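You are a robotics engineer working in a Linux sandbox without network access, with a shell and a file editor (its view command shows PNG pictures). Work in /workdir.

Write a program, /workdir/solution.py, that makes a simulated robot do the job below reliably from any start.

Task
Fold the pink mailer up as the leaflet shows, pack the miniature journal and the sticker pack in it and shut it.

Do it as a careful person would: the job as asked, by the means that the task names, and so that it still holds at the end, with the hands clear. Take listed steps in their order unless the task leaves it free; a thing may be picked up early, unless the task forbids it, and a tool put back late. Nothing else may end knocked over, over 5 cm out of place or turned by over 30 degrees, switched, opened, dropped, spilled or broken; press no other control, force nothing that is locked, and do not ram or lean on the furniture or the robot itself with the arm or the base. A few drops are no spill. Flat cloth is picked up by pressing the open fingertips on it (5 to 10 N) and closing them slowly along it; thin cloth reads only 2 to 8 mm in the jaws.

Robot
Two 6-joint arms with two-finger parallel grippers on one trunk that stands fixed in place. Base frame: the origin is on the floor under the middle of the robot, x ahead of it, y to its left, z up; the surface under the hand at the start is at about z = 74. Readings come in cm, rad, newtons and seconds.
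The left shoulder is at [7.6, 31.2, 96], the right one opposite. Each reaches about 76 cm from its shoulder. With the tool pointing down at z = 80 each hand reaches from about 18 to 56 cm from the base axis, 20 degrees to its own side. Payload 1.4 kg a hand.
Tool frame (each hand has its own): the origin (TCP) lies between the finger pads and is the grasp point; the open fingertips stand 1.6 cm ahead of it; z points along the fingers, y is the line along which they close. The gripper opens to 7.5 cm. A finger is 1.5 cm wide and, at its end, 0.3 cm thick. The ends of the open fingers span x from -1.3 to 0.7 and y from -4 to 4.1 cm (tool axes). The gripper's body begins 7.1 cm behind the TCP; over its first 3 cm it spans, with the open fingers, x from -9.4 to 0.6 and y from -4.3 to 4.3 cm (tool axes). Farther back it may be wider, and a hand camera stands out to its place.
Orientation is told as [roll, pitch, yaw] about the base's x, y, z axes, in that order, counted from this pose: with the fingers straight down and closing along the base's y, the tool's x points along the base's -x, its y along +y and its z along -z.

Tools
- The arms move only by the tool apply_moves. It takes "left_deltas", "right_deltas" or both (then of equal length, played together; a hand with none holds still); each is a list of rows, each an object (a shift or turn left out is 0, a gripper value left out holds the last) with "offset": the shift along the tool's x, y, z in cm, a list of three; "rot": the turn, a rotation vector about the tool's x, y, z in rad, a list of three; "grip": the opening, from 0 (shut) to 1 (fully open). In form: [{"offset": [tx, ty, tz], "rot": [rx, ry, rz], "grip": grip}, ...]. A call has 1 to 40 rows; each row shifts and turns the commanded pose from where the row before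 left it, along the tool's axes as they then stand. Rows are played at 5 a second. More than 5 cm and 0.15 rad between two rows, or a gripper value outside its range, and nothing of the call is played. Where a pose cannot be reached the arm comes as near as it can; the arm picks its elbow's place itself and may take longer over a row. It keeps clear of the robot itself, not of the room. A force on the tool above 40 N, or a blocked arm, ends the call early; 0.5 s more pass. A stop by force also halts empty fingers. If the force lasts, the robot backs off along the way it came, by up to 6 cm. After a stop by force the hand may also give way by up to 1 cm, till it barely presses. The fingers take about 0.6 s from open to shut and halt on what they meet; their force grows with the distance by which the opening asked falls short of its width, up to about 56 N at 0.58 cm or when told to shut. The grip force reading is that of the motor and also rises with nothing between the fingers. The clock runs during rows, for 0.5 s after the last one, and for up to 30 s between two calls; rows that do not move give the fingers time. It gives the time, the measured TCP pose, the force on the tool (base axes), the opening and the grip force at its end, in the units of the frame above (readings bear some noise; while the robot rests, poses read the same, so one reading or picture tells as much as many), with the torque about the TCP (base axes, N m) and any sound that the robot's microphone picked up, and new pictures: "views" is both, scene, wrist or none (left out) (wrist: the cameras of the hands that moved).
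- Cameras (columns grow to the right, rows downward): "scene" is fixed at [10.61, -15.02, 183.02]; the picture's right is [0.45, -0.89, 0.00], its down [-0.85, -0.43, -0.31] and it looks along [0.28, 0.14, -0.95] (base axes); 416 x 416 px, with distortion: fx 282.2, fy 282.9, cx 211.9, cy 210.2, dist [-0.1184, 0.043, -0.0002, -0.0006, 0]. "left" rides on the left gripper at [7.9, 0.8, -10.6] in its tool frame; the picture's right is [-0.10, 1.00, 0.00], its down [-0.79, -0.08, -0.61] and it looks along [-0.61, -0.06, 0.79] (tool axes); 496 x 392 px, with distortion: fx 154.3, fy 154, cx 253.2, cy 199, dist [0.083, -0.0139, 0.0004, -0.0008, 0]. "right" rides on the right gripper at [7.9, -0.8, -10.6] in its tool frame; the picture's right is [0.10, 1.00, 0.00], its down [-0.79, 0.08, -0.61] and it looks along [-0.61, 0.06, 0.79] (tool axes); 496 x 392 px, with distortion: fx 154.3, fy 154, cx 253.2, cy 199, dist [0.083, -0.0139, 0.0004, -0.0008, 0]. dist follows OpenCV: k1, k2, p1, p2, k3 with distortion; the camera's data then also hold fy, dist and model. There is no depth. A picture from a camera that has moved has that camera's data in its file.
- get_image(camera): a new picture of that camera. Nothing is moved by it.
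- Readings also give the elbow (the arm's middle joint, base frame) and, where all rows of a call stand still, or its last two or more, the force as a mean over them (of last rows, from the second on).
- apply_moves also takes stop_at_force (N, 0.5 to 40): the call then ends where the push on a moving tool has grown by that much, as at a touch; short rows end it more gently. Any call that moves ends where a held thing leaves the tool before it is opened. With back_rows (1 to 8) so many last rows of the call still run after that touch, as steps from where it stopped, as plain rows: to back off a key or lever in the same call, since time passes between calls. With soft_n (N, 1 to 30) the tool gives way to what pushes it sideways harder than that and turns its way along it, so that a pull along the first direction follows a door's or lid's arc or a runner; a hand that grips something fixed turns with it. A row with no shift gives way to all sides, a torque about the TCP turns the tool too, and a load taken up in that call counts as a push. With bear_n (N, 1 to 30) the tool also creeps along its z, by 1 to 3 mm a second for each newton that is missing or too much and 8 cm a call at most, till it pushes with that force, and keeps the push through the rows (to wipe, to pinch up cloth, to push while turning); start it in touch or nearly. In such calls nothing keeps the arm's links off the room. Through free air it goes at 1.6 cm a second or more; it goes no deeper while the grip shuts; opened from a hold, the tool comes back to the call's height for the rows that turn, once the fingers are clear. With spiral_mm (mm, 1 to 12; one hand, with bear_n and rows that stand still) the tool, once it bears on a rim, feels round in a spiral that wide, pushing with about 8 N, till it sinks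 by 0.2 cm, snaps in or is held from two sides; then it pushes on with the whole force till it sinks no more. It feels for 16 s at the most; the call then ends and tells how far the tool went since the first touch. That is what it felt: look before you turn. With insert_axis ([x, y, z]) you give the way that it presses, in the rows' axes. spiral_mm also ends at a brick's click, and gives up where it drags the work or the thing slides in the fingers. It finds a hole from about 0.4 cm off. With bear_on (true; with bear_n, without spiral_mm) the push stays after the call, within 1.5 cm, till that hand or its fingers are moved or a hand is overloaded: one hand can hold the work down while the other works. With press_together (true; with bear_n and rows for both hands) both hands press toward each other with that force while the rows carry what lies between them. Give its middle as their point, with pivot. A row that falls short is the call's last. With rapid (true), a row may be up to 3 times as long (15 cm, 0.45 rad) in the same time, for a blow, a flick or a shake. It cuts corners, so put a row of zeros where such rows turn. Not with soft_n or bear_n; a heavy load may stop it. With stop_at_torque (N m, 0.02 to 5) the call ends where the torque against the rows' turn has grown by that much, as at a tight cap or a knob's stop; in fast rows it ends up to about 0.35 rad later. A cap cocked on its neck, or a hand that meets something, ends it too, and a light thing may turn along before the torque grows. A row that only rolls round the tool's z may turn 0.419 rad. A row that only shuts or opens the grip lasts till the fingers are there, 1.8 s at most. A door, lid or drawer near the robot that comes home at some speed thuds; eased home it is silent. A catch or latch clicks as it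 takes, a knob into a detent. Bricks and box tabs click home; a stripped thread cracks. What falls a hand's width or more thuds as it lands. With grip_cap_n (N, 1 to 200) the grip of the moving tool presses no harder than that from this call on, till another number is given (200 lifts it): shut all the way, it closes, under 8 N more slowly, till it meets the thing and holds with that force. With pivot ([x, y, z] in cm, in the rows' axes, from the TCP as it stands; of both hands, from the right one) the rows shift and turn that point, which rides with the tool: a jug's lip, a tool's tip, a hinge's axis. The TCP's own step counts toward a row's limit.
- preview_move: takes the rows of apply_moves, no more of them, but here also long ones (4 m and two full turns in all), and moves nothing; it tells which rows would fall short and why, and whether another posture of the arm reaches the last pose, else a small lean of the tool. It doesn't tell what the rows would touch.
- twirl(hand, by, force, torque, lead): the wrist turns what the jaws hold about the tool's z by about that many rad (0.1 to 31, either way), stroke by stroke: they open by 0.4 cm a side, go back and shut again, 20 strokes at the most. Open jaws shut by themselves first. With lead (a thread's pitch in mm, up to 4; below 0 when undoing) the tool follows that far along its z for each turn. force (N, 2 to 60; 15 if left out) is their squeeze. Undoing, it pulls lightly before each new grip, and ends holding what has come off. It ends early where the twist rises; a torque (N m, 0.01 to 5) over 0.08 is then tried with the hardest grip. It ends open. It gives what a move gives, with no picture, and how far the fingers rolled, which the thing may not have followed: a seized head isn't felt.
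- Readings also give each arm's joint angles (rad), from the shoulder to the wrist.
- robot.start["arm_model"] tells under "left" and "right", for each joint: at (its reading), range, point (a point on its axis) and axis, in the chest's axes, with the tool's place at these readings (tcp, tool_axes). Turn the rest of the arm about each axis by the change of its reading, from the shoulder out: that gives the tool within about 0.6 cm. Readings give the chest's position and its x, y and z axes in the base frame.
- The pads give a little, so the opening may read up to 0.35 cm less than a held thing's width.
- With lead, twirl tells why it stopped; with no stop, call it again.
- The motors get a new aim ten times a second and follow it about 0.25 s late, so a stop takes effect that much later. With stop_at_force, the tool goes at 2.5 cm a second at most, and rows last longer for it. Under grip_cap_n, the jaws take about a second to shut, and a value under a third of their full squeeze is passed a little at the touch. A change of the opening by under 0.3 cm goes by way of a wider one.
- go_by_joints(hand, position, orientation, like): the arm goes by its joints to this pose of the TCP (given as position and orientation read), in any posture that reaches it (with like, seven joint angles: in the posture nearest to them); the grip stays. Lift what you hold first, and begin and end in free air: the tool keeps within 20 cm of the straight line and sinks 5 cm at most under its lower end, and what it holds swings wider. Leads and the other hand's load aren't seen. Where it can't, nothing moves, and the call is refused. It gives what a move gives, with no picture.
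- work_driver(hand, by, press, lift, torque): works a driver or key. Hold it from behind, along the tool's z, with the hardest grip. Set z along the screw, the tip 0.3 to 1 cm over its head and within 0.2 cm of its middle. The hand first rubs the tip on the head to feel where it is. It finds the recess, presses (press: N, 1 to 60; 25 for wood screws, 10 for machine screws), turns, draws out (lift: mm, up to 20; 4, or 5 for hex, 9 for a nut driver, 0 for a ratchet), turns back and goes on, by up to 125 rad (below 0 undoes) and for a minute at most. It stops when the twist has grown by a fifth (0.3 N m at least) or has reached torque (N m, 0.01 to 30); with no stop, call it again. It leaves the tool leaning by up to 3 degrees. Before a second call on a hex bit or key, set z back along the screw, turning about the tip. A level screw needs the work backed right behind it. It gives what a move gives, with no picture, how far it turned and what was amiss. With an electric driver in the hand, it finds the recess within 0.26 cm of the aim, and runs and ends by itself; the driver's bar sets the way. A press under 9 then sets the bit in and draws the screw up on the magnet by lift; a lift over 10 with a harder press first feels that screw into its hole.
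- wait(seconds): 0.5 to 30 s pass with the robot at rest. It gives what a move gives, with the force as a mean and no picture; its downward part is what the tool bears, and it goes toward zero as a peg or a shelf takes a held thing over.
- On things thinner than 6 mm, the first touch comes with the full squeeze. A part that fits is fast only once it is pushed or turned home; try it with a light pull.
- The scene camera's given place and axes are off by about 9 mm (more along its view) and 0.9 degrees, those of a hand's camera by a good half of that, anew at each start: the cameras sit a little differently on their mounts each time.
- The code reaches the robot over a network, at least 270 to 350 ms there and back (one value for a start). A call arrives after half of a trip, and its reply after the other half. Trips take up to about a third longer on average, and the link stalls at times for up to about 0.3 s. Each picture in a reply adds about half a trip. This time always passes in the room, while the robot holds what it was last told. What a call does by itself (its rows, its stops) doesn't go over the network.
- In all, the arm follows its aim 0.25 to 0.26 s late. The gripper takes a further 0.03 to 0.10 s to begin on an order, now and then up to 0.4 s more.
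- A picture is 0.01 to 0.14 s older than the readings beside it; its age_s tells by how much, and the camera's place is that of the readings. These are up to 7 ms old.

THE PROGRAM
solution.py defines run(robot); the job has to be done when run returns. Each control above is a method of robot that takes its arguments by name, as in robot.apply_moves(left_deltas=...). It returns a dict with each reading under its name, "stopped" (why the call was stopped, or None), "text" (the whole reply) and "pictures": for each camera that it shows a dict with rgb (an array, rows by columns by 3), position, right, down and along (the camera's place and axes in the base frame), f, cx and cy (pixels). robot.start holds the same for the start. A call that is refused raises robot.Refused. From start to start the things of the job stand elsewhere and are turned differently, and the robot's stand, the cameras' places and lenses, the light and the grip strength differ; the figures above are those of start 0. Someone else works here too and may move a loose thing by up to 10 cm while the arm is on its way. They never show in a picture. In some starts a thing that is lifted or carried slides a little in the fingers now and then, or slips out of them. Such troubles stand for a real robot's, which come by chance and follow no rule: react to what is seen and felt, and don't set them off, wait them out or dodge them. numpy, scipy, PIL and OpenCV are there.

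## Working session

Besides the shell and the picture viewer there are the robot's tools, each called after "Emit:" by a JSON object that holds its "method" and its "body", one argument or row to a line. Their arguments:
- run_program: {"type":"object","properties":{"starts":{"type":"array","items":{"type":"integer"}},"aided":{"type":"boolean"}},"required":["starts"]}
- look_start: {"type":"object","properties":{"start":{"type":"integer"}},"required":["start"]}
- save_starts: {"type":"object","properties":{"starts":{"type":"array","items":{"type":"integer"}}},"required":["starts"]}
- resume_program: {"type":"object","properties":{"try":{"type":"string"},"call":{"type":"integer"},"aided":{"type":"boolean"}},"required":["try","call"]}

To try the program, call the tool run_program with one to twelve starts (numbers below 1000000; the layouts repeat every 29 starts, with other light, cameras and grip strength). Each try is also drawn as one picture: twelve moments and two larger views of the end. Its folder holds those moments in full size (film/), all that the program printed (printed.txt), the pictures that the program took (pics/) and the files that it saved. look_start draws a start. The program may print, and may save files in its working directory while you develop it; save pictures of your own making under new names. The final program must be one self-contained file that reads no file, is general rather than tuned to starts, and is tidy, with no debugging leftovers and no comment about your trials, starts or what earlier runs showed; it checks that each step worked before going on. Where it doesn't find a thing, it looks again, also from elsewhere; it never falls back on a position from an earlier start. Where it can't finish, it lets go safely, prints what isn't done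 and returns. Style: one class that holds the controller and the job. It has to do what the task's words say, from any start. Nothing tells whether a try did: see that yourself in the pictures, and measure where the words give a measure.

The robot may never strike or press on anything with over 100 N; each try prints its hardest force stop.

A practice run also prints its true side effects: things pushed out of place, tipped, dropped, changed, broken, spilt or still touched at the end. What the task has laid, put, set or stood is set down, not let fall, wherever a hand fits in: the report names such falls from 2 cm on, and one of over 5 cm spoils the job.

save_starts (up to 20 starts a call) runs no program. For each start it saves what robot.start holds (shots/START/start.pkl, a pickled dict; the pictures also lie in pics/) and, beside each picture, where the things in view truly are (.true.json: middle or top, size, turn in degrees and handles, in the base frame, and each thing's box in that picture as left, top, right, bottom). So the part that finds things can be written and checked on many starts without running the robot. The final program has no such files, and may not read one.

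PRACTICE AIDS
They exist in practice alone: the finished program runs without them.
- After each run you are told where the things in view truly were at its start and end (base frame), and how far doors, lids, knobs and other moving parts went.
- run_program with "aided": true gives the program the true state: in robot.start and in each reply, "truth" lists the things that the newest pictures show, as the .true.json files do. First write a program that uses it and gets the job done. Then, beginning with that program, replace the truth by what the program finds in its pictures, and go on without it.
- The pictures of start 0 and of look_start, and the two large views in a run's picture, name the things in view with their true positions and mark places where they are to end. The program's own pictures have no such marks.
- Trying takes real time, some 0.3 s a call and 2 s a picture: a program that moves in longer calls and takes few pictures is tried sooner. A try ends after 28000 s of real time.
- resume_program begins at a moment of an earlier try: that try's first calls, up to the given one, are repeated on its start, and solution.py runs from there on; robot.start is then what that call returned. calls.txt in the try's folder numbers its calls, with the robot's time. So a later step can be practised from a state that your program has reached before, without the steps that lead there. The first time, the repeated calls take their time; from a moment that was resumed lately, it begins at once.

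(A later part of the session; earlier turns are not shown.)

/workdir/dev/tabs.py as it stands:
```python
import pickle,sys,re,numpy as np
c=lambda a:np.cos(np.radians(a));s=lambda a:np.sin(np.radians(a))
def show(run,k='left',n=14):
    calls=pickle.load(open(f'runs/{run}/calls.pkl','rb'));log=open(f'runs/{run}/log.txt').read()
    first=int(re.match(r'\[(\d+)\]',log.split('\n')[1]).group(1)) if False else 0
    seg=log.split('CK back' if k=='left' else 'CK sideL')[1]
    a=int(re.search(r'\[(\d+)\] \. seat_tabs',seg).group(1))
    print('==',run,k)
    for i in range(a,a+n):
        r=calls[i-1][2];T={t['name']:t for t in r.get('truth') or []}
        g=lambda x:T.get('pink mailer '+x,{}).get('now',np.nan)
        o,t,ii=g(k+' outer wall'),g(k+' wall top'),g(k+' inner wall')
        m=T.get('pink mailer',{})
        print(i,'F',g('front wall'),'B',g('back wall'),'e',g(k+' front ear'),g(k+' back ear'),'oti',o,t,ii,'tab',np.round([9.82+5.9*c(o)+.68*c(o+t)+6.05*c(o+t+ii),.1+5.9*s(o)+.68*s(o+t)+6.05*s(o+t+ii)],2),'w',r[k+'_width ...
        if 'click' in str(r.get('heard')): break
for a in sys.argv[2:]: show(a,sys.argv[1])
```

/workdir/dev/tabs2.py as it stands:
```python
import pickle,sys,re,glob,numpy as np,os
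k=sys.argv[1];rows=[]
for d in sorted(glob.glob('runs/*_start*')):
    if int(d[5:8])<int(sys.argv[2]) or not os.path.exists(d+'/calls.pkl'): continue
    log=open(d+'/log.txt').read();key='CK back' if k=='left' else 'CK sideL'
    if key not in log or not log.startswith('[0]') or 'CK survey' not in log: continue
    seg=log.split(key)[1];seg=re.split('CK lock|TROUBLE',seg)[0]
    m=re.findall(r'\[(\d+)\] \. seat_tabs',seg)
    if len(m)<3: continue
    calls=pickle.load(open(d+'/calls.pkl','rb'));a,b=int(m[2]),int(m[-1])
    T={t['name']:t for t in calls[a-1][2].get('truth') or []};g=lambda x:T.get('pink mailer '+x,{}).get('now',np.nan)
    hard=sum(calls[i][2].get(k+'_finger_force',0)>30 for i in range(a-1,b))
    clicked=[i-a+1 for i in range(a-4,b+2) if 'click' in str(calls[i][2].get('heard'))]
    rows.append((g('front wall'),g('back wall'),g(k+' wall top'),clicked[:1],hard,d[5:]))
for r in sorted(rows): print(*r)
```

Emit:
{"method": "run_program", "body": {
  "starts": [114,126,103,15,16,112,105,17,19,124],
  "aided": true
}}

```text
start 114: the program ran to its end; ended at 1133 s after 466 calls; force stops 0; side effects: none; picture: runs/106_start114/film.png
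truly, at the start (base frame, cm): pink mailer middle [43.8, -5.7, 74.1], turned -54.0 degrees; miniature journal middle [37.8, 27.7, 74.9], turned 101.0 degrees; pink mailer inside top [44.2, -5.5, 74.3], turned -54.0 degrees; sticker pack middle [37.1, -34.4, 74.8], turned 58.0 degrees; pink mailer left inner wall middle [32.4, 9.9, 74.1], turned to 0.0 degrees (shut 90.0, open 0.0); pink mailer left wall top middle [34.3, 7.3, 74.1], turned to 0.0 degrees (shut 90.0, open 0.0); pink mailer left front ear middle [29.6, -1.1, 74.1], turned to -0.0 degrees (shut 90.0, open 0.0); pink mailer left outer wall middle [36.3, 4.6, 74.1], turned to -0.0 degrees (shut 90.0, open 0.0); pink mailer left back ear middle [43.7, 9.2, 74.1], turned to 0.0 degrees (shut 90.0, open 0.0); pink mailer front wall middle [36.7, -10.9, 74.1], turned to 0.0 degrees (shut 90.0, open 0.0); pink mailer back wall middle [51.0, -0.5, 74.1], turned to -0.0 degrees (shut 90.0, open 0.0); pink mailer left lid wing middle [51.7, 13.5, 74.1], turned to 0.0 degrees (shut 90.0, open 0.0); pink mailer lid middle [58.0, 4.6, 74.1], turned to -0.0 degrees (shut 90.0, open 0.0); pink mailer right front ear middle [43.9, -20.6, 74.1], turned to -0.0 degrees (shut 90.0, open 0.0); pink mailer right outer wall middle [51.4, -16.0, 74.1], turned to -0.0 degrees (shut 90.0, open 0.0); pink mailer right back ear middle [58.0, -10.3, 74.1], turned to 0.0 degrees (shut 90.0, open 0.0)
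truly, at the end (base frame, cm): pink mailer right wall top middle [40.7, -9.2, 80.0], turned to 92.0 degrees (shut 90.0, open 0.0); pink mailer left wall top middle [39.8, 9.8, 80.0], turned to 91.2 degrees (shut 90.0, open 0.0); pink mailer right outer wall middle [40.7, -9.5, 77.1], turned to 89.5 degrees (shut 90.0, open 0.0); pink mailer left outer wall middle [39.8, 10.1, 77.1], turned to 89.5 degrees (shut 90.0, open 0.0); pink mailer right inner wall middle [40.7, -8.8, 77.1], turned to 87.3 degrees (shut 90.0, open 0.0); pink mailer left inner wall middle [39.9, 9.4, 77.1], turned to 88.1 degrees (shut 90.0, open 0.0); pink mailer left lid wing middle [39.9, 8.8, 77.7], turned to 96.4 degrees (shut 90.0, open 0.0)
truly, parts that move: pink mailer left inner wall turns from 90 (shut) to 0 (open) degrees: 0 at the start, 0 to 107.5 on the way, 88.1 at the end; pink mailer left wall top turns from 90 (shut) to 0 (open) degrees: 0 at the start, 0 to 95.5 on the way, 91.2 at the end; pink mailer left front ear turns from 90 (shut) to 0 (open) degrees: -0 at the start, -10.4 to 140.4 on the way, 89.5 at the end; pink mailer left outer wall turns from 90 (shut) to 0 (open) degrees: -0 at the start, -0.1 to 90.5 on the way, 89.5 at the end; pink mailer left back ear turns from 90 (shut) to 0 (open) degrees: 0 at the start, -10 to 159.8 on the way, 89.5 at the end; pink mailer front wall turns from 90 (shut) to 0 (open) degrees: 0 at the start, 0 to 139.8 on the way, 89.1 at the end; pink mailer back wall turns from 90 (shut) to 0 (open) degrees: -0 at the start, -0.5 to 110 on the way, 91.3 at the end; pink mailer left lid wing turns from 90 (shut) to 0 (open) degrees: 0 at the start, 0 to 163.4 on the way, 96.4 at the end

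start 126: the program ran to its end; ended at 1170 s after 489 calls; force stops 0; side effects: none; picture: runs/106_start126/film.png
truly, at the start (base frame, cm): pink mailer middle [34.6, 4.3, 74.1], turned -87.0 degrees; miniature journal middle [27.8, 41.3, 74.9], turned 121.0 degrees; pink mailer inside top [35.0, 4.3, 74.3], turned -87.0 degrees; sticker pack middle [43.5, -25.1, 74.8], turned -48.0 degrees; pink mailer left inner wall middle [33.7, 23.5, 74.1], turned to 0.0 degrees (shut 90.0, open 0.0); pink mailer left wall top middle [33.9, 20.3, 74.1], turned to 0.0 degrees (shut 90.0, open 0.0); pink mailer left outer wall middle [34.0, 17.0, 74.1], turned to -0.0 degrees (shut 90.0, open 0.0); pink mailer left front ear middle [25.4, 15.9, 74.1], turned to -0.0 degrees (shut 90.0, open 0.0); pink mailer right front ear middle [26.5, -8.3, 74.1], turned to -0.0 degrees (shut 90.0, open 0.0); pink mailer left back ear middle [42.8, 16.8, 74.1], turned to 0.0 degrees (shut 90.0, open 0.0); pink mailer right outer wall middle [35.3, -8.5, 74.1], turned to -0.0 degrees (shut 90.0, open 0.0); pink mailer right wall top middle [35.4, -11.8, 74.1], turned to 0.0 degrees (shut 90.0, open 0.0); pink mailer right inner wall middle [35.6, -15.0, 74.1], turned to 0.0 degrees (shut 90.0, open 0.0); pink mailer front wall middle [25.8, 3.8, 74.1], turned to 0.0 degrees (shut 90.0, open 0.0); pink mailer left lid wing middle [51.8, 15.9, 74.1], turned to 0.0 degrees (shut 90.0, open 0.0); pink mailer right back ear middle [43.9, -7.4, 74.1], turned to 0.0 degrees (shut 90.0, open 0.0)
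truly, at the end (base frame, cm): pink mailer left wall top middle [38.9, 10.3, 80.0], turned to 90.5 degrees (shut 90.0, open 0.0); pink mailer right wall top middle [40.3, -8.7, 80.0], turned to 90.6 degrees (shut 90.0, open 0.0); pink mailer left outer wall middle [38.9, 10.6, 77.1], turned to 89.5 degrees (shut 90.0, open 0.0); pink mailer right outer wall middle [40.3, -9.0, 77.1], turned to 89.5 degrees (shut 90.0, open 0.0); pink mailer right inner wall middle [40.3, -8.3, 77.1], turned to 88.7 degrees (shut 90.0, open 0.0); pink mailer left lid wing middle [39.0, 9.1, 77.7], turned to 100.9 degrees (shut 90.0, open 0.0)
truly, parts that move: pink mailer left inner wall turns from 90 (shut) to 0 (open) degrees: 0 at the start, 0 to 110.8 on the way, 88.8 at the end; pink mailer left wall top turns from 90 (shut) to 0 (open) degrees: 0 at the start, 0 to 92.2 on the way, 90.5 at the end; pink mailer left outer wall turns from 90 (shut) to 0 (open) degrees: -0 at the start, -0.2 to 90.4 on the way, 89.5 at the end; pink mailer left front ear turns from 90 (shut) to 0 (open) degrees: -0 at the start, -14.1 to 140.9 on the way, 89.5 at the end; pink mailer right front ear turns from 90 (shut) to 0 (open) degrees: -0 at the start, -14.1 to 139.8 on the way, 89.5 at the end; pink mailer left back ear turns from 90 (shut) to 0 (open) degrees: 0 at the start, -10.1 to 158.5 on the way, 89.5 at the end; pink mailer right outer wall turns from 90 (shut) to 0 (open) degrees: -0 at the start, -0.1 to 90.5 on the way, 89.5 at the end; pink mailer right wall top turns from 90 (shut) to 0 (open) degrees: 0 at the start, 0 to 92.3 on the way, 90.6 at the end

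start 103: the program ran to its end; ended at 1187 s after 485 calls; force stops 0; side effects: none; picture: runs/106_start103/film.png
truly, at the start (base frame, cm): pink mailer middle [52.5, 5.6, 74.1], turned 137.0 degrees; miniature journal middle [45.4, 37.7, 74.9], turned 140.0 degrees; pink mailer inside top [52.2, 5.3, 74.3], turned 137.0 degrees; sticker pack middle [39.7, -32.8, 74.8], turned -20.0 degrees; pink mailer tuck flap middle [34.7, -13.2, 74.1], turned to -0.0 degrees (shut 90.0, open 0.0); pink mailer right lid wing middle [32.4, 0.2, 74.1], turned to 0.0 degrees (shut 90.0, open 0.0); pink mailer lid middle [40.4, -7.2, 74.1], turned to -0.0 degrees (shut 90.0, open 0.0); pink mailer right back ear middle [37.7, 7.6, 74.1], turned to 0.0 degrees (shut 90.0, open 0.0); pink mailer back wall middle [46.4, -0.8, 74.1], turned to -0.0 degrees (shut 90.0, open 0.0); pink mailer left lid wing middle [48.3, -14.7, 74.1], turned to 0.0 degrees (shut 90.0, open 0.0); pink mailer right outer wall middle [43.1, 14.4, 74.1], turned to -0.0 degrees (shut 90.0, open 0.0); pink mailer right wall top middle [40.8, 16.7, 74.1], turned to 0.0 degrees (shut 90.0, open 0.0); pink mailer left back ear middle [55.3, -9.0, 74.1], turned to 0.0 degrees (shut 90.0, open 0.0); pink mailer right inner wall middle [38.4, 18.9, 74.1], turned to 0.0 degrees (shut 90.0, open 0.0); pink mailer left outer wall middle [61.8, -3.2, 74.1], turned to -0.0 degrees (shut 90.0, open 0.0); pink mailer right front ear middle [49.6, 20.3, 74.1], turned to -0.0 degrees (shut 90.0, open 0.0)
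truly, at the end (base frame, cm): pink mailer right wall top middle [38.4, -10.1, 80.1], turned to 90.2 degrees (shut 90.0, open 0.0); pink mailer left wall top middle [37.9, 9.0, 80.1], turned to 90.3 degrees (shut 90.0, open 0.0); pink mailer right outer wall middle [38.4, -10.4, 77.1], turned to 89.5 degrees (shut 90.0, open 0.0); pink mailer right inner wall middle [38.4, -9.7, 77.1], turned to 89.1 degrees (shut 90.0, open 0.0); pink mailer left outer wall middle [37.9, 9.3, 77.1], turned to 89.5 degrees (shut 90.0, open 0.0); pink mailer left lid wing middle [38.0, 7.7, 77.7], turned to 101.3 degrees (shut 90.0, open 0.0)
truly, parts that move: pink mailer tuck flap turns from 90 (shut) to 0 (open) degrees: -0 at the start, -0 to 115.9 on the way, 88.6 at the end; pink mailer right lid wing turns from 90 (shut) to 0 (open) degrees: 0 at the start, 0 to 166.9 on the way, 98.4 at the end; pink mailer lid turns from 90 (shut) to 0 (open) degrees: -0 at the start, -13.7 to 91 on the way, 91 at the end; pink mailer right back ear turns from 90 (shut) to 0 (open) degrees: 0 at the start, -10.2 to 169.3 on the way, 89.5 at the end; pink mailer back wall turns from 90 (shut) to 0 (open) degrees: -0 at the start, -0.5 to 140.9 on the way, 91.3 at the end; pink mailer left lid wing turns from 90 (shut) to 0 (open) degrees: 0 at the start, 0 to 172 on the way, 101.3 at the end; pink mailer right outer wall turns from 90 (shut) to 0 (open) degrees: -0 at the start, -0.1 to 90.5 on the way, 89.5 at the end; pink mailer right wall top turns from 90 (shut) to 0 (open) degrees: 0 at the start, 0 to 92.5 on the way, 90.2 at the end

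start 15: the program ran to its end; ended at 1108 s after 457 calls; force stops 0; side effects: none; picture: runs/106_start15/film.png
truly, at the start (base frame, cm): pink mailer middle [40.4, 8.5, 74.1], turned -101.0 degrees; miniature journal middle [52.4, 36.0, 74.9], turned 58.0 degrees; pink mailer inside top [40.8, 8.5, 74.3], turned -101.0 degrees; sticker pack middle [27.4, -25.3, 74.8], turned 143.0 degrees; pink mailer right front ear middle [29.6, -1.7, 74.1], turned to -0.0 degrees (shut 90.0, open 0.0); pink mailer right wall top middle [37.4, -7.3, 74.1], turned to 0.0 degrees (shut 90.0, open 0.0); pink mailer right inner wall middle [36.8, -10.4, 74.1], turned to 0.0 degrees (shut 90.0, open 0.0); pink mailer right outer wall middle [38.0, -4.0, 74.1], turned to -0.0 degrees (shut 90.0, open 0.0); pink mailer front wall middle [31.7, 10.2, 74.1], turned to 0.0 degrees (shut 90.0, open 0.0); pink mailer right back ear middle [46.7, -5.0, 74.1], turned to 0.0 degrees (shut 90.0, open 0.0); pink mailer back wall middle [49.1, 6.9, 74.1], turned to -0.0 degrees (shut 90.0, open 0.0); pink mailer left front ear middle [34.1, 22.1, 74.1], turned to -0.0 degrees (shut 90.0, open 0.0); pink mailer right lid wing middle [55.7, -5.5, 74.1], turned to 0.0 degrees (shut 90.0, open 0.0); pink mailer left outer wall middle [42.8, 21.1, 74.1], turned to -0.0 degrees (shut 90.0, open 0.0); pink mailer lid middle [57.6, 5.2, 74.1], turned to -0.0 degrees (shut 90.0, open 0.0); pink mailer left inner wall middle [44.0, 27.5, 74.1], turned to 0.0 degrees (shut 90.0, open 0.0)
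truly, at the end (base frame, cm): pink mailer right wall top middle [38.7, -9.5, 80.0], turned to 92.0 degrees (shut 90.0, open 0.0); pink mailer left wall top middle [38.2, 9.5, 80.0], turned to 90.8 degrees (shut 90.0, open 0.0); pink mailer right outer wall middle [38.7, -9.8, 77.1], turned to 89.5 degrees (shut 90.0, open 0.0); pink mailer left outer wall middle [38.2, 9.9, 77.1], turned to 89.5 degrees (shut 90.0, open 0.0); pink mailer right inner wall middle [38.7, -9.1, 77.1], turned to 87.4 degrees (shut 90.0, open 0.0); pink mailer left inner wall middle [38.2, 9.1, 77.1], turned to 88.5 degrees (shut 90.0, open 0.0); pink mailer left lid wing middle [38.2, 8.5, 77.7], turned to 95.9 degrees (shut 90.0, open 0.0); leaflet middle [66.9, -34.9, 87.3], turned -80.0 degrees
truly, parts that move: pink mailer right front ear turns from 90 (shut) to 0 (open) degrees: -0 at the start, -14.5 to 142 on the way, 89.5 at the end; pink mailer right wall top turns from 90 (shut) to 0 (open) degrees: 0 at the start, 0 to 94.4 on the way, 92 at the end; pink mailer right inner wall turns from 90 (shut) to 0 (open) degrees: 0 at the start, 0 to 111.8 on the way, 87.4 at the end; pink mailer right outer wall turns from 90 (shut) to 0 (open) degrees: -0 at the start, -0.1 to 90.5 on the way, 89.5 at the end; pink mailer front wall turns from 90 (shut) to 0 (open) degrees: 0 at the start, 0 to 141.7 on the way, 89 at the end; pink mailer right back ear turns from 90 (shut) to 0 (open) degrees: 0 at the start, -10.1 to 168.3 on the way, 89.5 at the end; pink mailer back wall turns from 90 (shut) to 0 (open) degrees: -0 at the start, -0.5 to 111 on the way, 91.3 at the end; pink mailer left front ear turns from 90 (shut) to 0 (open) degrees: -0 at the start, -14.5 to 142.9 on the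 way, 89.5 at the end

start 16: the program ran to its end; ended at 961 s after 442 calls; force stops 0; side effects: none; picture: runs/106_start16/film.png
truly, at the start (base frame, cm): pink mailer middle [52.5, 5.6, 74.1], turned 137.0 degrees; miniature journal middle [45.4, 37.7, 74.9], turned 140.0 degrees; pink mailer inside top [52.2, 5.3, 74.3], turned 137.0 degrees; sticker pack middle [39.7, -32.8, 74.8], turned -20.0 degrees; pink mailer right inner wall middle [38.4, 18.9, 74.1], turned to 0.0 degrees (shut 90.0, open 0.0); pink mailer right wall top middle [40.8, 16.7, 74.1], turned to 0.0 degrees (shut 90.0, open 0.0); pink mailer right outer wall middle [43.1, 14.4, 74.1], turned to -0.0 degrees (shut 90.0, open 0.0); pink mailer right back ear middle [37.7, 7.6, 74.1], turned to 0.0 degrees (shut 90.0, open 0.0); pink mailer right front ear middle [49.6, 20.3, 74.1], turned to -0.0 degrees (shut 90.0, open 0.0); pink mailer right lid wing middle [32.4, 0.2, 74.1], turned to 0.0 degrees (shut 90.0, open 0.0); pink mailer back wall middle [46.4, -0.8, 74.1], turned to -0.0 degrees (shut 90.0, open 0.0); pink mailer front wall middle [58.5, 12.0, 74.1], turned to 0.0 degrees (shut 90.0, open 0.0); pink mailer lid middle [40.4, -7.2, 74.1], turned to -0.0 degrees (shut 90.0, open 0.0); pink mailer tuck flap middle [34.7, -13.2, 74.1], turned to -0.0 degrees (shut 90.0, open 0.0); pink mailer left back ear middle [55.3, -9.0, 74.1], turned to 0.0 degrees (shut 90.0, open 0.0); pink mailer left outer wall middle [61.8, -3.2, 74.1], turned to -0.0 degrees (shut 90.0, open 0.0)
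truly, at the end (base frame, cm): pink mailer middle [39.1, 4.5, 74.1], turned -96.0 degrees; miniature journal middle [43.7, 43.7, 74.9], turned 90.0 degrees; pink mailer inside top [39.5, 4.5, 74.3], turned -96.0 degrees; sticker pack middle [43.2, -42.0, 74.8], turned -92.0 degrees; pink mailer left inner wall middle [40.7, 20.3, 79.7], turned to 64.7 degrees (shut 90.0, open 0.0); pink mailer left wall top middle [40.7, 20.0, 76.6], turned to 3.9 degrees (shut 90.0, open 0.0); pink mailer left front ear middle [36.4, 14.8, 77.3], turned to 79.8 degrees (shut 90.0, open 0.0); pink mailer left outer wall middle [40.4, 17.0, 75.3], turned to 22.9 degrees (shut 90.0, open 0.0); pink mailer right inner wall middle [37.1, -14.7, 74.2], turned to 0.9 degrees (shut 90.0, open 0.0); pink mailer left lid wing middle [49.7, 14.4, 85.3], turned to 2.3 degrees (shut 90.0, open 0.0); pink mailer left back ear middle [44.4, 13.8, 77.6], turned to 85.4 degrees (shut 90.0, open 0.0); pink mailer right wall top middle [37.5, -11.5, 74.2], turned to 0.8 degrees (shut 90.0, open 0.0); pink mailer right front ear middle [31.6, -6.9, 76.9], turned to -0.4 degrees (shut 90.0, open 0.0); pink mailer right outer wall middle [37.8, -8.2, 74.2], turned to 0.0 degrees (shut 90.0, open 0.0); pink mailer front wall middle [32.9, 5.2, 77.1], turned to 83.0 degrees (shut 90.0, open 0.0); pink mailer right lid wing middle [47.6, -7.3, 85.3], turned to 0.3 degrees (shut 90.0, open 0.0)
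truly, parts that move: pink mailer right inner wall turns from 90 (shut) to 0 (open) degrees: 0 at the start, 0 to 1.4 on the way, 0.9 at the end; pink mailer right wall top turns from 90 (shut) to 0 (open) degrees: 0 at the start, 0 to 1.3 on the way, 0.8 at the end; pink mailer right outer wall turns from 90 (shut) to 0 (open) degrees: -0 at the start, -0.1 to 3.8 on the way, 0 at the end; pink mailer right back ear turns from 90 (shut) to 0 (open) degrees: 0 at the start, -10.2 to 0.4 on the way, -0.6 at the end; pink mailer right front ear turns from 90 (shut) to 0 (open) degrees: -0 at the start, -12.1 to 0.8 on the way, -0.4 at the end; pink mailer right lid wing turns from 90 (shut) to 0 (open) degrees: 0 at the start, 0 to 0.5 on the way, 0.3 at the end; pink mailer back wall turns from 90 (shut) to 0 (open) degrees: -0 at the start, -0.4 to 111.1 on the way, 72.2 at the end; pink mailer front wall turns from 90 (shut) to 0 (open) degrees: 0 at the start, 0 to 140.6 on the way, 83 at the end
Trouble: the left wall's tabs did not click home.
Trouble: a move ended early (stopped in row 3 (left hand): the arm was blocked; the commanded pose is now the measured one).
Trouble: a move ended early (stopped in row 2 (left hand): the arm was blocked; the commanded pose is now the measured one).
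Trouble: the left wall did not roll over.

start 112: the program ran to its end; ended at 1164 s after 487 calls; force stops 0; side effects: none; picture: runs/106_start112/film.png
truly, at the start (base frame, cm): pink mailer middle [47.8, 11.6, 74.1], turned -173.0 degrees; miniature journal middle [42.5, 31.3, 74.9], turned -128.0 degrees; pink mailer inside top [47.8, 11.2, 74.3], turned -173.0 degrees; sticker pack middle [37.3, -22.1, 74.8], turned -98.0 degrees; pink mailer right front ear middle [34.8, 18.8, 74.1], turned to -0.0 degrees (shut 90.0, open 0.0); pink mailer right outer wall middle [35.1, 10.1, 74.1], turned to -0.0 degrees (shut 90.0, open 0.0); pink mailer right wall top middle [31.8, 9.7, 74.1], turned to -0.0 degrees (shut 90.0, open 0.0); pink mailer right inner wall middle [28.6, 9.3, 74.1], turned to -0.0 degrees (shut 90.0, open 0.0); pink mailer right back ear middle [36.8, 1.5, 74.1], turned to 0.0 degrees (shut 90.0, open 0.0); pink mailer front wall middle [46.8, 20.3, 74.1], turned to 0.0 degrees (shut 90.0, open 0.0); pink mailer right lid wing middle [39.0, -7.2, 74.1], turned to 0.0 degrees (shut 90.0, open 0.0); pink mailer back wall middle [48.8, 2.8, 74.1], turned to -0.0 degrees (shut 90.0, open 0.0); pink mailer lid middle [49.8, -5.9, 74.1], turned to -0.0 degrees (shut 90.0, open 0.0); pink mailer left front ear middle [58.8, 21.6, 74.1], turned to -0.0 degrees (shut 90.0, open 0.0); pink mailer tuck flap middle [50.8, -14.1, 74.1], turned to -0.0 degrees (shut 90.0, open 0.0); pink mailer left outer wall middle [60.5, 13.0, 74.1], turned to -0.0 degrees (shut 90.0, open 0.0)
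truly, at the end (base frame, cm): pink mailer right wall top middle [38.3, -9.4, 80.1], turned to 90.2 degrees (shut 90.0, open 0.0); pink mailer left wall top middle [38.1, 9.6, 80.1], turned to 90.5 degrees (shut 90.0, open 0.0); pink mailer right outer wall middle [38.3, -9.8, 77.1], turned to 89.5 degrees (shut 90.0, open 0.0); pink mailer left outer wall middle [38.1, 10.0, 77.1], turned to 89.5 degrees (shut 90.0, open 0.0); pink mailer right inner wall middle [38.3, -9.0, 77.1], turned to 89.1 degrees (shut 90.0, open 0.0); pink mailer left inner wall middle [38.1, 9.2, 77.1], turned to 88.9 degrees (shut 90.0, open 0.0); pink mailer right lid wing middle [38.3, -8.4, 77.7], turned to 96.5 degrees (shut 90.0, open 0.0); pink mailer left lid wing middle [38.1, 8.6, 77.7], turned to 94.3 degrees (shut 90.0, open 0.0)
truly, parts that move: pink mailer right front ear turns from 90 (shut) to 0 (open) degrees: -0 at the start, -10.2 to 141.6 on the way, 89.5 at the end; pink mailer right outer wall turns from 90 (shut) to 0 (open) degrees: -0 at the start, -0.1 to 90.4 on the way, 89.5 at the end; pink mailer right wall top turns from 90 (shut) to 0 (open) degrees: -0 at the start, -0 to 91.9 on the way, 90.2 at the end; pink mailer right inner wall turns from 90 (shut) to 0 (open) degrees: -0 at the start, -0 to 111 on the way, 89.1 at the end; pink mailer right back ear turns from 90 (shut) to 0 (open) degrees: 0 at the start, -8.9 to 164.7 on the way, 89.5 at the end; pink mailer front wall turns from 90 (shut) to 0 (open) degrees: 0 at the start, 0 to 139.7 on the way, 89 at the end; pink mailer right lid wing turns from 90 (shut) to 0 (open) degrees: 0 at the start, 0 to 165.2 on the way, 96.5 at the end; pink mailer back wall turns from 90 (shut) to 0 (open)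 degrees: -0 at the start, -0.7 to 110 on the way, 91.3 at the end

start 105: the program ran to its end; ended at 1169 s after 484 calls; force stops 0; side effects: none; picture: runs/106_start105/film.png
truly, at the start (base frame, cm): pink mailer middle [47.5, -2.5, 74.1], turned -162.0 degrees; miniature journal middle [35.2, 39.6, 74.9], turned 84.0 degrees; pink mailer inside top [47.6, -2.9, 74.3], turned -162.0 degrees; sticker pack middle [41.7, -37.3, 74.8], turned 4.0 degrees; pink mailer right inner wall middle [29.1, -8.4, 74.1], turned to -0.0 degrees (shut 90.0, open 0.0); pink mailer right wall top middle [32.2, -7.4, 74.1], turned to -0.0 degrees (shut 90.0, open 0.0); pink mailer right outer wall middle [35.3, -6.4, 74.1], turned to -0.0 degrees (shut 90.0, open 0.0); pink mailer right back ear middle [38.6, -14.5, 74.1], turned to 0.0 degrees (shut 90.0, open 0.0); pink mailer right front ear middle [33.3, 2.1, 74.1], turned to -0.0 degrees (shut 90.0, open 0.0); pink mailer right lid wing middle [42.5, -22.6, 74.1], turned to 0.0 degrees (shut 90.0, open 0.0); pink mailer back wall middle [50.2, -10.9, 74.1], turned to -0.0 degrees (shut 90.0, open 0.0); pink mailer front wall middle [44.8, 5.9, 74.1], turned to 0.0 degrees (shut 90.0, open 0.0); pink mailer lid middle [52.9, -19.2, 74.1], turned to -0.0 degrees (shut 90.0, open 0.0); pink mailer tuck flap middle [55.4, -27.1, 74.1], turned to -0.0 degrees (shut 90.0, open 0.0)
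truly, at the end (base frame, cm): pink mailer left wall top middle [39.6, 9.8, 80.1], turned to 89.3 degrees (shut 90.0, open 0.0); pink mailer right wall top middle [40.5, -9.2, 80.1], turned to 89.7 degrees (shut 90.0, open 0.0); pink mailer left outer wall middle [39.6, 10.1, 77.1], turned to 89.5 degrees (shut 90.0, open 0.0); pink mailer left inner wall middle [39.6, 9.4, 77.2], turned to 90.0 degrees (shut 90.0, open 0.0); pink mailer right outer wall middle [40.5, -9.6, 77.1], turned to 89.5 degrees (shut 90.0, open 0.0); pink mailer left lid wing middle [39.6, 8.8, 77.6], turned to 94.7 degrees (shut 90.0, open 0.0); pink mailer right inner wall middle [40.5, -8.9, 77.2], turned to 89.6 degrees (shut 90.0, open 0.0)
truly, parts that move: pink mailer right inner wall turns from 90 (shut) to 0 (open) degrees: -0 at the start, -0 to 110.4 on the way, 89.6 at the end; pink mailer right wall top turns from 90 (shut) to 0 (open) degrees: -0 at the start, -0 to 91 on the way, 89.7 at the end; pink mailer right outer wall turns from 90 (shut) to 0 (open) degrees: -0 at the start, -0.1 to 90.5 on the way, 89.5 at the end; pink mailer right back ear turns from 90 (shut) to 0 (open) degrees: 0 at the start, -9.8 to 166.2 on the way, 89.5 at the end; pink mailer right front ear turns from 90 (shut) to 0 (open) degrees: -0 at the start, -15 to 141.1 on the way, 89.5 at the end; pink mailer right lid wing turns from 90 (shut) to 0 (open) degrees: 0 at the start, 0 to 169.8 on the way, 99.9 at the end; pink mailer back wall turns from 90 (shut) to 0 (open) degrees: -0 at the start, -0.6 to 109.7 on the way, 91.3 at the end; pink mailer front wall turns from 90 (shut) to 0 (open) degrees: 0 at the start, 0 to 142 on the way, 89 at the end

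start 17: the program ran to its end; ended at 1157 s after 469 calls; force stops 0; side effects: none; picture: runs/106_start17/film.png
truly, at the start (base frame, cm): pink mailer middle [49.8, 16.3, 74.1], turned -136.0 degrees; miniature journal middle [52.7, 42.5, 74.9], turned 81.0 degrees; pink mailer inside top [50.1, 16.0, 74.3], turned -136.0 degrees; sticker pack middle [45.1, -12.7, 74.8], turned 104.0 degrees; pink mailer right inner wall middle [36.0, 2.8, 74.1], turned to 0.0 degrees (shut 90.0, open 0.0); pink mailer right wall top middle [38.3, 5.1, 74.1], turned to 0.0 degrees (shut 90.0, open 0.0); pink mailer right outer wall middle [40.7, 7.4, 74.1], turned to -0.0 degrees (shut 90.0, open 0.0); pink mailer right front ear middle [35.0, 14.1, 74.1], turned to -0.0 degrees (shut 90.0, open 0.0); pink mailer right back ear middle [47.2, 1.6, 74.1], turned to 0.0 degrees (shut 90.0, open 0.0); pink mailer right lid wing middle [54.4, -3.9, 74.1], turned to 0.0 degrees (shut 90.0, open 0.0); pink mailer front wall middle [43.6, 22.6, 74.1], turned to 0.0 degrees (shut 90.0, open 0.0); pink mailer back wall middle [56.0, 10.0, 74.1], turned to -0.0 degrees (shut 90.0, open 0.0); pink mailer lid middle [62.1, 3.8, 74.1], turned to -0.0 degrees (shut 90.0, open 0.0); pink mailer left front ear middle [52.3, 31.0, 74.1], turned to -0.0 degrees (shut 90.0, open 0.0)
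truly, at the end (base frame, cm): pink mailer left wall top middle [37.6, 8.7, 80.0], turned to 90.8 degrees (shut 90.0, open 0.0); pink mailer right wall top middle [37.4, -10.3, 80.1], turned to 89.8 degrees (shut 90.0, open 0.0); pink mailer left outer wall middle [37.6, 9.0, 77.1], turned to 89.5 degrees (shut 90.0, open 0.0); pink mailer right outer wall middle [37.4, -10.7, 77.1], turned to 89.5 degrees (shut 90.0, open 0.0); pink mailer left inner wall middle [37.6, 8.3, 77.1], turned to 88.5 degrees (shut 90.0, open 0.0); pink mailer right inner wall middle [37.4, -9.9, 77.2], turned to 89.5 degrees (shut 90.0, open 0.0); pink mailer left lid wing middle [37.6, 7.8, 77.6], turned to 92.6 degrees (shut 90.0, open 0.0)
truly, parts that move: pink mailer right inner wall turns from 90 (shut) to 0 (open) degrees: 0 at the start, 0 to 111.2 on the way, 89.5 at the end; pink mailer right wall top turns from 90 (shut) to 0 (open) degrees: 0 at the start, 0 to 92.5 on the way, 89.8 at the end; pink mailer right outer wall turns from 90 (shut) to 0 (open) degrees: -0 at the start, -0.1 to 90.5 on the way, 89.5 at the end; pink mailer right front ear turns from 90 (shut) to 0 (open) degrees: -0 at the start, -20 to 141.4 on the way, 89.5 at the end; pink mailer right back ear turns from 90 (shut) to 0 (open) degrees: 0 at the start, -9 to 168.7 on the way, 89.5 at the end; pink mailer right lid wing turns from 90 (shut) to 0 (open) degrees: 0 at the start, 0 to 161.9 on the way, 95.4 at the end; pink mailer front wall turns from 90 (shut) to 0 (open) degrees: 0 at the start, 0 to 143.5 on the way, 89 at the end; pink mailer back wall turns from 90 (shut) to 0 (open) degrees: -0 at the start, -0.5 to 140.3 on the way, 91.3 at the end

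start 19: the program ran to its end; ended at 1114 s after 467 calls; force stops 1, the hardest at 40 N; side effects: none; picture: runs/106_start19/film.png
truly, at the start (base frame, cm): pink mailer middle [47.3, -3.7, 74.1], turned -127.0 degrees; miniature journal middle [33.2, 25.5, 74.9], turned -7.0 degrees; pink mailer inside top [47.6, -4.0, 74.3], turned -127.0 degrees; sticker pack middle [44.8, -48.2, 74.8], turned -153.0 degrees; pink mailer right inner wall middle [35.6, -19.1, 74.1], turned to 0.0 degrees (shut 90.0, open 0.0); pink mailer right wall top middle [37.6, -16.5, 74.1], turned to 0.0 degrees (shut 90.0, open 0.0); pink mailer front wall middle [40.3, 1.6, 74.1], turned to 0.0 degrees (shut 90.0, open 0.0); pink mailer right back ear middle [46.9, -18.7, 74.1], turned to 0.0 degrees (shut 90.0, open 0.0); pink mailer right outer wall middle [39.6, -13.9, 74.1], turned to -0.0 degrees (shut 90.0, open 0.0); pink mailer left front ear middle [47.7, 11.2, 74.1], turned to -0.0 degrees (shut 90.0, open 0.0); pink mailer right front ear middle [33.0, -8.1, 74.1], turned to -0.0 degrees (shut 90.0, open 0.0); pink mailer right lid wing middle [54.8, -23.1, 74.1], turned to 0.0 degrees (shut 90.0, open 0.0); pink mailer left outer wall middle [55.1, 6.5, 74.1], turned to -0.0 degrees (shut 90.0, open 0.0); pink mailer left wall top middle [57.0, 9.1, 74.1], turned to 0.0 degrees (shut 90.0, open 0.0); pink mailer back wall middle [54.4, -9.1, 74.1], turned to -0.0 degrees (shut 90.0, open 0.0); pink mailer left inner wall middle [59.0, 11.6, 74.1], turned to 0.0 degrees (shut 90.0, open 0.0)
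truly, at the end (base frame, cm): pink mailer right wall top middle [37.3, -10.2, 80.0], turned to 91.2 degrees (shut 90.0, open 0.0); pink mailer left wall top middle [37.9, 8.8, 80.0], turned to 91.1 degrees (shut 90.0, open 0.0); pink mailer right outer wall middle [37.3, -10.6, 77.1], turned to 89.5 degrees (shut 90.0, open 0.0); pink mailer left outer wall middle [38.0, 9.1, 77.1], turned to 89.5 degrees (shut 90.0, open 0.0); pink mailer right inner wall middle [37.3, -9.8, 77.1], turned to 88.1 degrees (shut 90.0, open 0.0); pink mailer left lid wing middle [37.9, 7.9, 77.6], turned to 92.0 degrees (shut 90.0, open 0.0)
truly, parts that move: pink mailer right inner wall turns from 90 (shut) to 0 (open) degrees: 0 at the start, 0 to 110.8 on the way, 88.1 at the end; pink mailer right wall top turns from 90 (shut) to 0 (open) degrees: 0 at the start, 0 to 93.6 on the way, 91.2 at the end; pink mailer front wall turns from 90 (shut) to 0 (open) degrees: 0 at the start, 0 to 140.8 on the way, 89 at the end; pink mailer right back ear turns from 90 (shut) to 0 (open) degrees: 0 at the start, -10.1 to 165.6 on the way, 89.5 at the end; pink mailer right outer wall turns from 90 (shut) to 0 (open) degrees: -0 at the start, -0.1 to 90.9 on the way, 89.5 at the end; pink mailer left front ear turns from 90 (shut) to 0 (open) degrees: -0 at the start, -12.5 to 142.6 on the way, 89.5 at the end; pink mailer right front ear turns from 90 (shut) to 0 (open) degrees: -0 at the start, -12.5 to 143.4 on the way, 89.5 at the end; pink mailer right lid wing turns from 90 (shut) to 0 (open) degrees: 0 at the start, 0 to 164.7 on the way, 96.4 at the end

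start 124: the program ran to its end; ended at 874 s after 374 calls; force stops 0; side effects: mailer right dust is still touched; mailer right inner is still touched; picture: runs/106_start124/film.png
truly, at the start (base frame, cm): pink mailer middle [42.9, -7.2, 74.1], turned 56.0 degrees; miniature journal middle [36.4, 22.6, 74.9], turned 67.0 degrees; pink mailer inside top [42.6, -7.0, 74.3], turned 56.0 degrees; sticker pack middle [34.2, -37.6, 74.8], turned 1.0 degrees; pink mailer left inner wall middle [32.3, -23.3, 74.1], turned to 0.0 degrees (shut 90.0, open 0.0); pink mailer lid middle [28.3, 2.5, 74.1], turned to -0.0 degrees (shut 90.0, open 0.0); pink mailer left wall top middle [34.0, -20.6, 74.1], turned to 0.0 degrees (shut 90.0, open 0.0); pink mailer tuck flap middle [21.4, 7.1, 74.1], turned to -0.0 degrees (shut 90.0, open 0.0); pink mailer left outer wall middle [35.9, -17.9, 74.1], turned to -0.0 degrees (shut 90.0, open 0.0); pink mailer right lid wing middle [34.2, 11.6, 74.1], turned to 0.0 degrees (shut 90.0, open 0.0); pink mailer back wall middle [35.5, -2.3, 74.1], turned to -0.0 degrees (shut 90.0, open 0.0); pink mailer left back ear middle [29.0, -12.5, 74.1], turned to 0.0 degrees (shut 90.0, open 0.0); pink mailer left lid wing middle [22.2, -6.5, 74.1], turned to 0.0 degrees (shut 90.0, open 0.0); pink mailer left front ear middle [43.5, -22.1, 74.1], turned to -0.0 degrees (shut 90.0, open 0.0); pink mailer right back ear middle [42.4, 7.7, 74.1], turned to 0.0 degrees (shut 90.0, open 0.0); pink mailer front wall middle [50.3, -12.1, 74.1], turned to 0.0 degrees (shut 90.0, open 0.0)
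truly, at the end (base frame, cm): pink mailer middle [33.3, -40.8, 90.7], turned 140.0 degrees; miniature journal middle [43.5, 43.0, 74.9], turned 88.0 degrees; pink mailer inside top [33.1, -40.8, 90.3], turned 140.0 degrees; sticker pack middle [40.7, -43.0, 74.8], turned 89.0 degrees; pink mailer right inner wall middle [20.7, -38.2, 93.1], turned to 61.1 degrees (shut 90.0, open 0.0); pink mailer right front ear middle [24.5, -38.1, 96.5], turned to 83.2 degrees (shut 90.0, open 0.0); pink mailer right wall top middle [20.0, -35.4, 94.2], turned to 44.8 degrees (shut 90.0, open 0.0); pink mailer right outer wall middle [23.2, -34.9, 94.0], turned to 45.3 degrees (shut 90.0, open 0.0); pink mailer front wall middle [32.0, -44.9, 96.0], turned to 85.1 degrees (shut 90.0, open 0.0); pink mailer right lid wing middle [16.8, -40.6, 86.5], turned to 1.2 degrees (shut 90.0, open 0.0); pink mailer lid middle [24.7, -47.2, 83.2], turned to 0.8 degrees (shut 90.0, open 0.0); pink mailer back wall middle [30.6, -41.0, 84.7], turned to 89.5 degrees (shut 90.0, open 0.0); pink mailer tuck flap middle [19.1, -53.2, 81.9], turned to 0.2 degrees (shut 90.0, open 0.0); pink mailer left wall top middle [36.2, -50.9, 86.9], turned to 84.9 degrees (shut 90.0, open 0.0); pink mailer left inner wall middle [37.8, -48.6, 87.5], turned to 94.4 degrees (shut 90.0, open 0.0); pink mailer left outer wall middle [38.4, -49.0, 87.3], turned to 89.5 degrees (shut 90.0, open 0.0)
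truly, parts that move: pink mailer left inner wall turns from 90 (shut) to 0 (open) degrees: 0 at the start, 0 to 111.4 on the way, 94.4 at the end; pink mailer lid turns from 90 (shut) to 0 (open) degrees: -0 at the start, -1.1 to 13.9 on the way, 0.8 at the end; pink mailer left wall top turns from 90 (shut) to 0 (open) degrees: 0 at the start, 0 to 90.1 on the way, 84.9 at the end; pink mailer tuck flap turns from 90 (shut) to 0 (open) degrees: -0 at the start, -0 to 0.2 on the way, 0.2 at the end; pink mailer left outer wall turns from 90 (shut) to 0 (open) degrees: -0 at the start, -0.1 to 90.5 on the way, 89.5 at the end; pink mailer right lid wing turns from 90 (shut) to 0 (open) degrees: 0 at the start, 0 to 1.2 on the way, 1.2 at the end; pink mailer back wall turns from 90 (shut) to 0 (open) degrees: -0 at the start, -0.4 to 140.9 on the way, 89.5 at the end; pink mailer left back ear turns from 90 (shut) to 0 (open) degrees: 0 at the start, -10.2 to 154.7 on the way, 89.5 at the end
Trouble: a move ended early (stopped in row 2 (right hand): the held thing left the tool; the commanded pose is now the measured one).
Trouble: the mailer does not look as it should.
Trouble: the mailer does not look as it should.
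Trouble: the mailer does not look as it should.
```

```bash
cd /workdir; python3 dev/tabs2.py left 106 | paste - -; python3 dev/tabs2.py right 106 | paste - -; python3 dev/tabs.py left 106_start16;  W=170 dev/R 106_start16 "CK back" "TROUBLE" | grep -E "hold_front|roll_side:70[67]|seat|TEXT|play" | head -32; dev/Z
```

```text
85.8 83.0 68.6 [4] 2 106_start124	86.5 83.3 74.0 [1] 2 106_start114
86.6 83.0 68.8 [13] 4 106_start19	87.3 83.0 70.0 [8] 3 106_start112
87.4 82.9 68.1 [4] 2 106_start105	87.5 83.2 71.9 [1] 2 106_start15
87.7 83.0 69.2 [] 9 106_start16	87.8 82.7 66.9 [4] 2 106_start17
88.1 83.0 69.4 [8] 3 106_start126	88.9 83.0 69.6 [4] 2 106_start103
nan 84.7 70.5 [3] 2 106_start126	87.9 84.7 70.3 [3] 2 106_start103
nan 84.4 70.1 [3] 2 106_start105	nan 84.6 68.8 [3] 2 106_start17
nan 84.7 69.1 [3] 2 106_start112	nan 84.9 69.0 [4] 2 106_start114
nan 84.9 70.7 [3] 2 106_start19	nan 85.1 69.5 [3] 2 106_start15
== 106_start16 left
250 F 87.4 B 82.4 e 89.4 89.2 oti 88.3 75.4 76.4 tab [6.33 0.94] w 3.6 0.2  0
251 F 87.6 B 82.9 e 89.8 89.8 oti 90.3 69.7 110.3 tab [9.18 0.18] w 0.92 5.3  0
252 F 87.6 B 83.0 e 89.9 89.9 oti 90.3 69.7 110.3 tab [9.18 0.18] w 0.92 5.8  0
253 F 87.7 B 83.0 e 89.9 90.0 oti 90.4 69.2 110.8 tab [9.18 0.19] w 0.86 53.7  1
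254 F 87.2 B 82.9 e 89.6 89.5 oti 89.8 69.6 108.0 tab [8.93 0.2 ] w 1.62 1.1  0
255 F 87.1 B 83.0 e 89.9 90.0 oti 90.4 69.6 110.5 tab [9.19 0.18] w 0.86 54.1  0
256 F 87.1 B 83.0 e 89.8 89.8 oti 90.2 71.4 108.7 tab [9.19 0.16] w 0.92 6.9  0
257 F 87.2 B 83.0 e 89.5 89.5 oti 89.8 69.9 108.6 tab [9.02 0.19] w 1.65 1.1  0
258 F 87.2 B 83.0 e 89.5 89.7 oti 89.8 69.9 108.6 tab [9.02 0.19] w 1.58 0.2  0
259 F 87.1 B 83.0 e 90.0 90.0 oti 90.4 69.7 110.3 tab [9.18 0.18] w 0.89 54.2  0
260 F 87.1 B 83.0 e 89.8 89.8 oti 90.3 70.5 109.6 tab [9.19 0.17] w 0.96 7.6  0
261 F 87.2 B 83.0 e 89.5 89.5 oti 89.8 69.8 108.9 tab [9.04 0.19] w 1.55 0.8  0
262 F 87.2 B 83.0 e 89.5 89.7 oti 89.8 69.9 108.7 tab [9.03 0.19] w 1.62 0.7  0
263 F 87.1 B 83.0 e 90.0 90.0 oti 90.4 69.7 110.4 tab [9.19 0.18] w 0.89 54.4  0
[212] hold_front:625 R(17.0 -6.6 11.9) w5.05/0.1 | F=83
[213] hold_front:626 R(5.0 -6.4 10.8) w5.05/0.0 | B=82
[214] hold_front:627 R(5.2 -6.8 2.4) w5.05/0.1
[215] hold_front:628 R(5.0 -6.1 2.5) w0.20/54.2 | B=79
[216] hold_front:629 R(5.1 -6.1 2.5) w0.20/54.3
[217] hold_front:635 R(5.2 -6.1 2.5) w0.20/54.0 | M(40.1 -0.1 0.3 -90.0 1.0) F=86
[218] hold_front:636 R(5.7 -6.8 2.1) e(0.6 -0.7 -0.5) f(0 0 -14) w0.20/53.7 | M(39.8 -0.5 0.2 -90.0 0.0)
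[240] roll_side:707 L(-17.7 -1.5 1.3) | Lo=6 Lt=19 Li=22
[250] seat_tabs:733 L(-7.6 3.3 2.1) e(1.0 -0.3 0.0) f(-1 2 -1) w3.60/0.2 | Li=76
[251] TEXT stopped in row 9 (left hand): the held thing left the tool; the commanded pose is now the measured one
[252] play:1284 L(-9.6 3.5 2.2) f(0 -3 3) w0.92/5.8 R(4.9 -6.2 2.1) e(0.4 -0.6 -0.5) f(0 0 -14) w0.20/54.3 | M(39.8 -0.4 0.2 -90.0 0.0) Lt=70 Li=110
[252] seat_tabs:735 L(-9.6 3.5 2.2) f(0 -3 3) w0.92/5.8
[253] seat_tabs:736 L(-9.6 3.5 2.2) f(-1 -3 3) w0.86/53.7
[254] seat_tabs:740 L(-9.5 2.7 1.4) e(-0.0 -0.6 -0.3) f(0 1 -13) w1.62/1.1
[255] seat_tabs:741 L(-9.5 2.6 1.3) e(-0.0 -0.6 -0.4) f(-1 0 -12) w0.86/54.1
[256] seat_tabs:742 L(-9.5 2.6 1.3) e(-0.1 -0.7 -0.4) f(0 1 -13) w0.92/6.9
[257] seat_tabs:743 L(-9.3 2.7 1.4) e(0.2 -0.6 -0.3) f(0 2 -15) w1.65/1.1
[258] seat_tabs:740 L(-9.5 2.8 1.5) e(-0.0 -0.5 -0.2) f(0 2 -15) w1.58/0.2
[259] seat_tabs:741 L(-9.5 2.9 1.5) e(-0.0 -0.4 -0.2) f(0 1 -14) w0.89/54.2
[260] seat_tabs:742 L(-9.5 2.9 1.5) e(-0.0 -0.4 -0.2) f(0 2 -15) w0.96/7.6
[261] seat_tabs:743 L(-9.5 2.9 1.5) e(0.0 -0.4 -0.2) f(0 2 -15) w1.55/0.8
[262] seat_tabs:740 L(-9.4 2.7 1.3) e(0.0 -0.6 -0.4) f(0 2 -17) w1.62/0.7
[263] seat_tabs:741 L(-9.7 2.7 1.3) e(-0.2 -0.6 -0.4) f(0 1 -16) w0.89/54.4
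[264] seat_tabs:742 L(-9.7 2.7 1.3) e(-0.2 -0.6 -0.4) f(0 1 -16) w0.96/7.2
[265] seat_tabs:743 L(-9.5 2.7 1.3) e(0.0 -0.6 -0.4) f(0 2 -17) w1.55/0.5
[266] seat_tabs:740 L(-9.5 2.7 1.3) e(-0.0 -0.6 -0.4) f(0 2 -17) w1.58/0.6
[267] seat_tabs:741 L(-9.7 2.7 1.3) e(-0.2 -0.6 -0.4) f(0 1 -16) w0.89/53.7
[268] seat_tabs:742 L(-9.7 2.7 1.3) e(-0.2 -0.6 -0.4) f(0 1 -16) w0.96/6.4
[269] seat_tabs:743 L(-9.5 2.7 1.2) e(-0.0 -0.6 -0.5) f(0 1 -16) w1.55/0.0
[270] seat_tabs:740 L(-9.5 2.6 1.2) e(0.0 -0.7 -0.5) f(0 2 -20) w1.62/0.4
[271] seat_tabs:741 L(-9.7 2.7 1.2) e(-0.2 -0.6 -0.4) f(0 1 -19) w0.89/54.1
[272] seat_tabs:742 L(-9.6 2.7 1.3) e(-0.2 -0.6 -0.4) f(0 1 -19) w0.96/6.4
== 106_start103
[483] CK shut t 1177.0 M(38.2 -0.6 0.1 -89.0 0.0) J(39.7 2.9 1.2 87.0 0.0) B=91 lid=91 tuck=89
== 106_start105
[482] CK shut t 1159.2 M(40.0 0.3 0.1 -87.0 0.0) J(40.4 3.8 1.2 88.0 0.0) P(40.5 -3.3 1.1 97.0 0.0) lid=91
== 106_start112
[485] CK shut t 1154.9 M(38.2 0.1 0.1 -90.0 0.0) J(39.6 3.5 1.2 -94.0 0.0) P(39.0 -3.5 1.1 -86.0 0.0)
== 106_start114
[464] CK shut t 1123.0 M(40.3 0.3 0.1 -87.0 0.0) J(41.3 2.9 1.2 92.0 0.0) P(42.2 -2.6 1.1 92.0 0.0)
== 106_start124
[312] TROUBLE row 2 (right hand): the held thing left the tool ['build_side:610', 'seat_tabs:735']
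[334] TROUBLE the mailer does not look as it should ['build_side:591', 'inspect:90', 'inspect:1080']
[370] EXC AssertionError('lockR') ['exp:3', 'go:64']
== 106_start126
[487] CK shut t 1160.6 M(39.6 0.8 0.1 -86.0 0.0) J(40.7 4.9 1.2 89.0 0.0) P(39.9 -2.2 1.1 -85.0 0.0) B=91 lid=91
== 106_start15
[455] CK shut t 1098.8 M(38.5 0.0 0.1 -88.0 0.0) J(39.5 3.4 1.2 88.0 0.0) P(39.5 -3.6 1.1 95.0 0.0) B=91 lid=91
== 106_start16
[285] TROUBLE the left wall's tabs did not click home ['build_side:610', 'seat_tabs:746']
[328] TROUBLE row 3 (left hand): the arm was blocked ['build_side:610', 'seat_tabs:740']
[395] TROUBLE row 2 (left hand): the arm was blocked ['build_side:610', 'seat_tabs:740']
[432] TROUBLE the left wall did not roll over ['build_side:610', 'seat_tabs:738']
[440] EXC AssertionError('lockL') ['exp:3', 'go:64']
== 106_start17
[467] CK shut t 1147.8 M(37.5 -0.8 0.1 -91.0 0.0) J(38.7 2.8 1.2 85.0 0.0) P(37.7 -4.5 1.1 92.0 0.0) lid=91
== 106_start19
[255] TEXT stopped in row 1 (left hand) 40 N; the commanded pose is now the measured one
[465] CK shut t 1104.3 M(37.6 -0.7 0.1 -92.0 0.0) J(39.0 3.0 1.2 -96.0 0.0) P(38.0 -3.9 1.1 -90.0 0.0) B=91 lid=91 tuck=89
```

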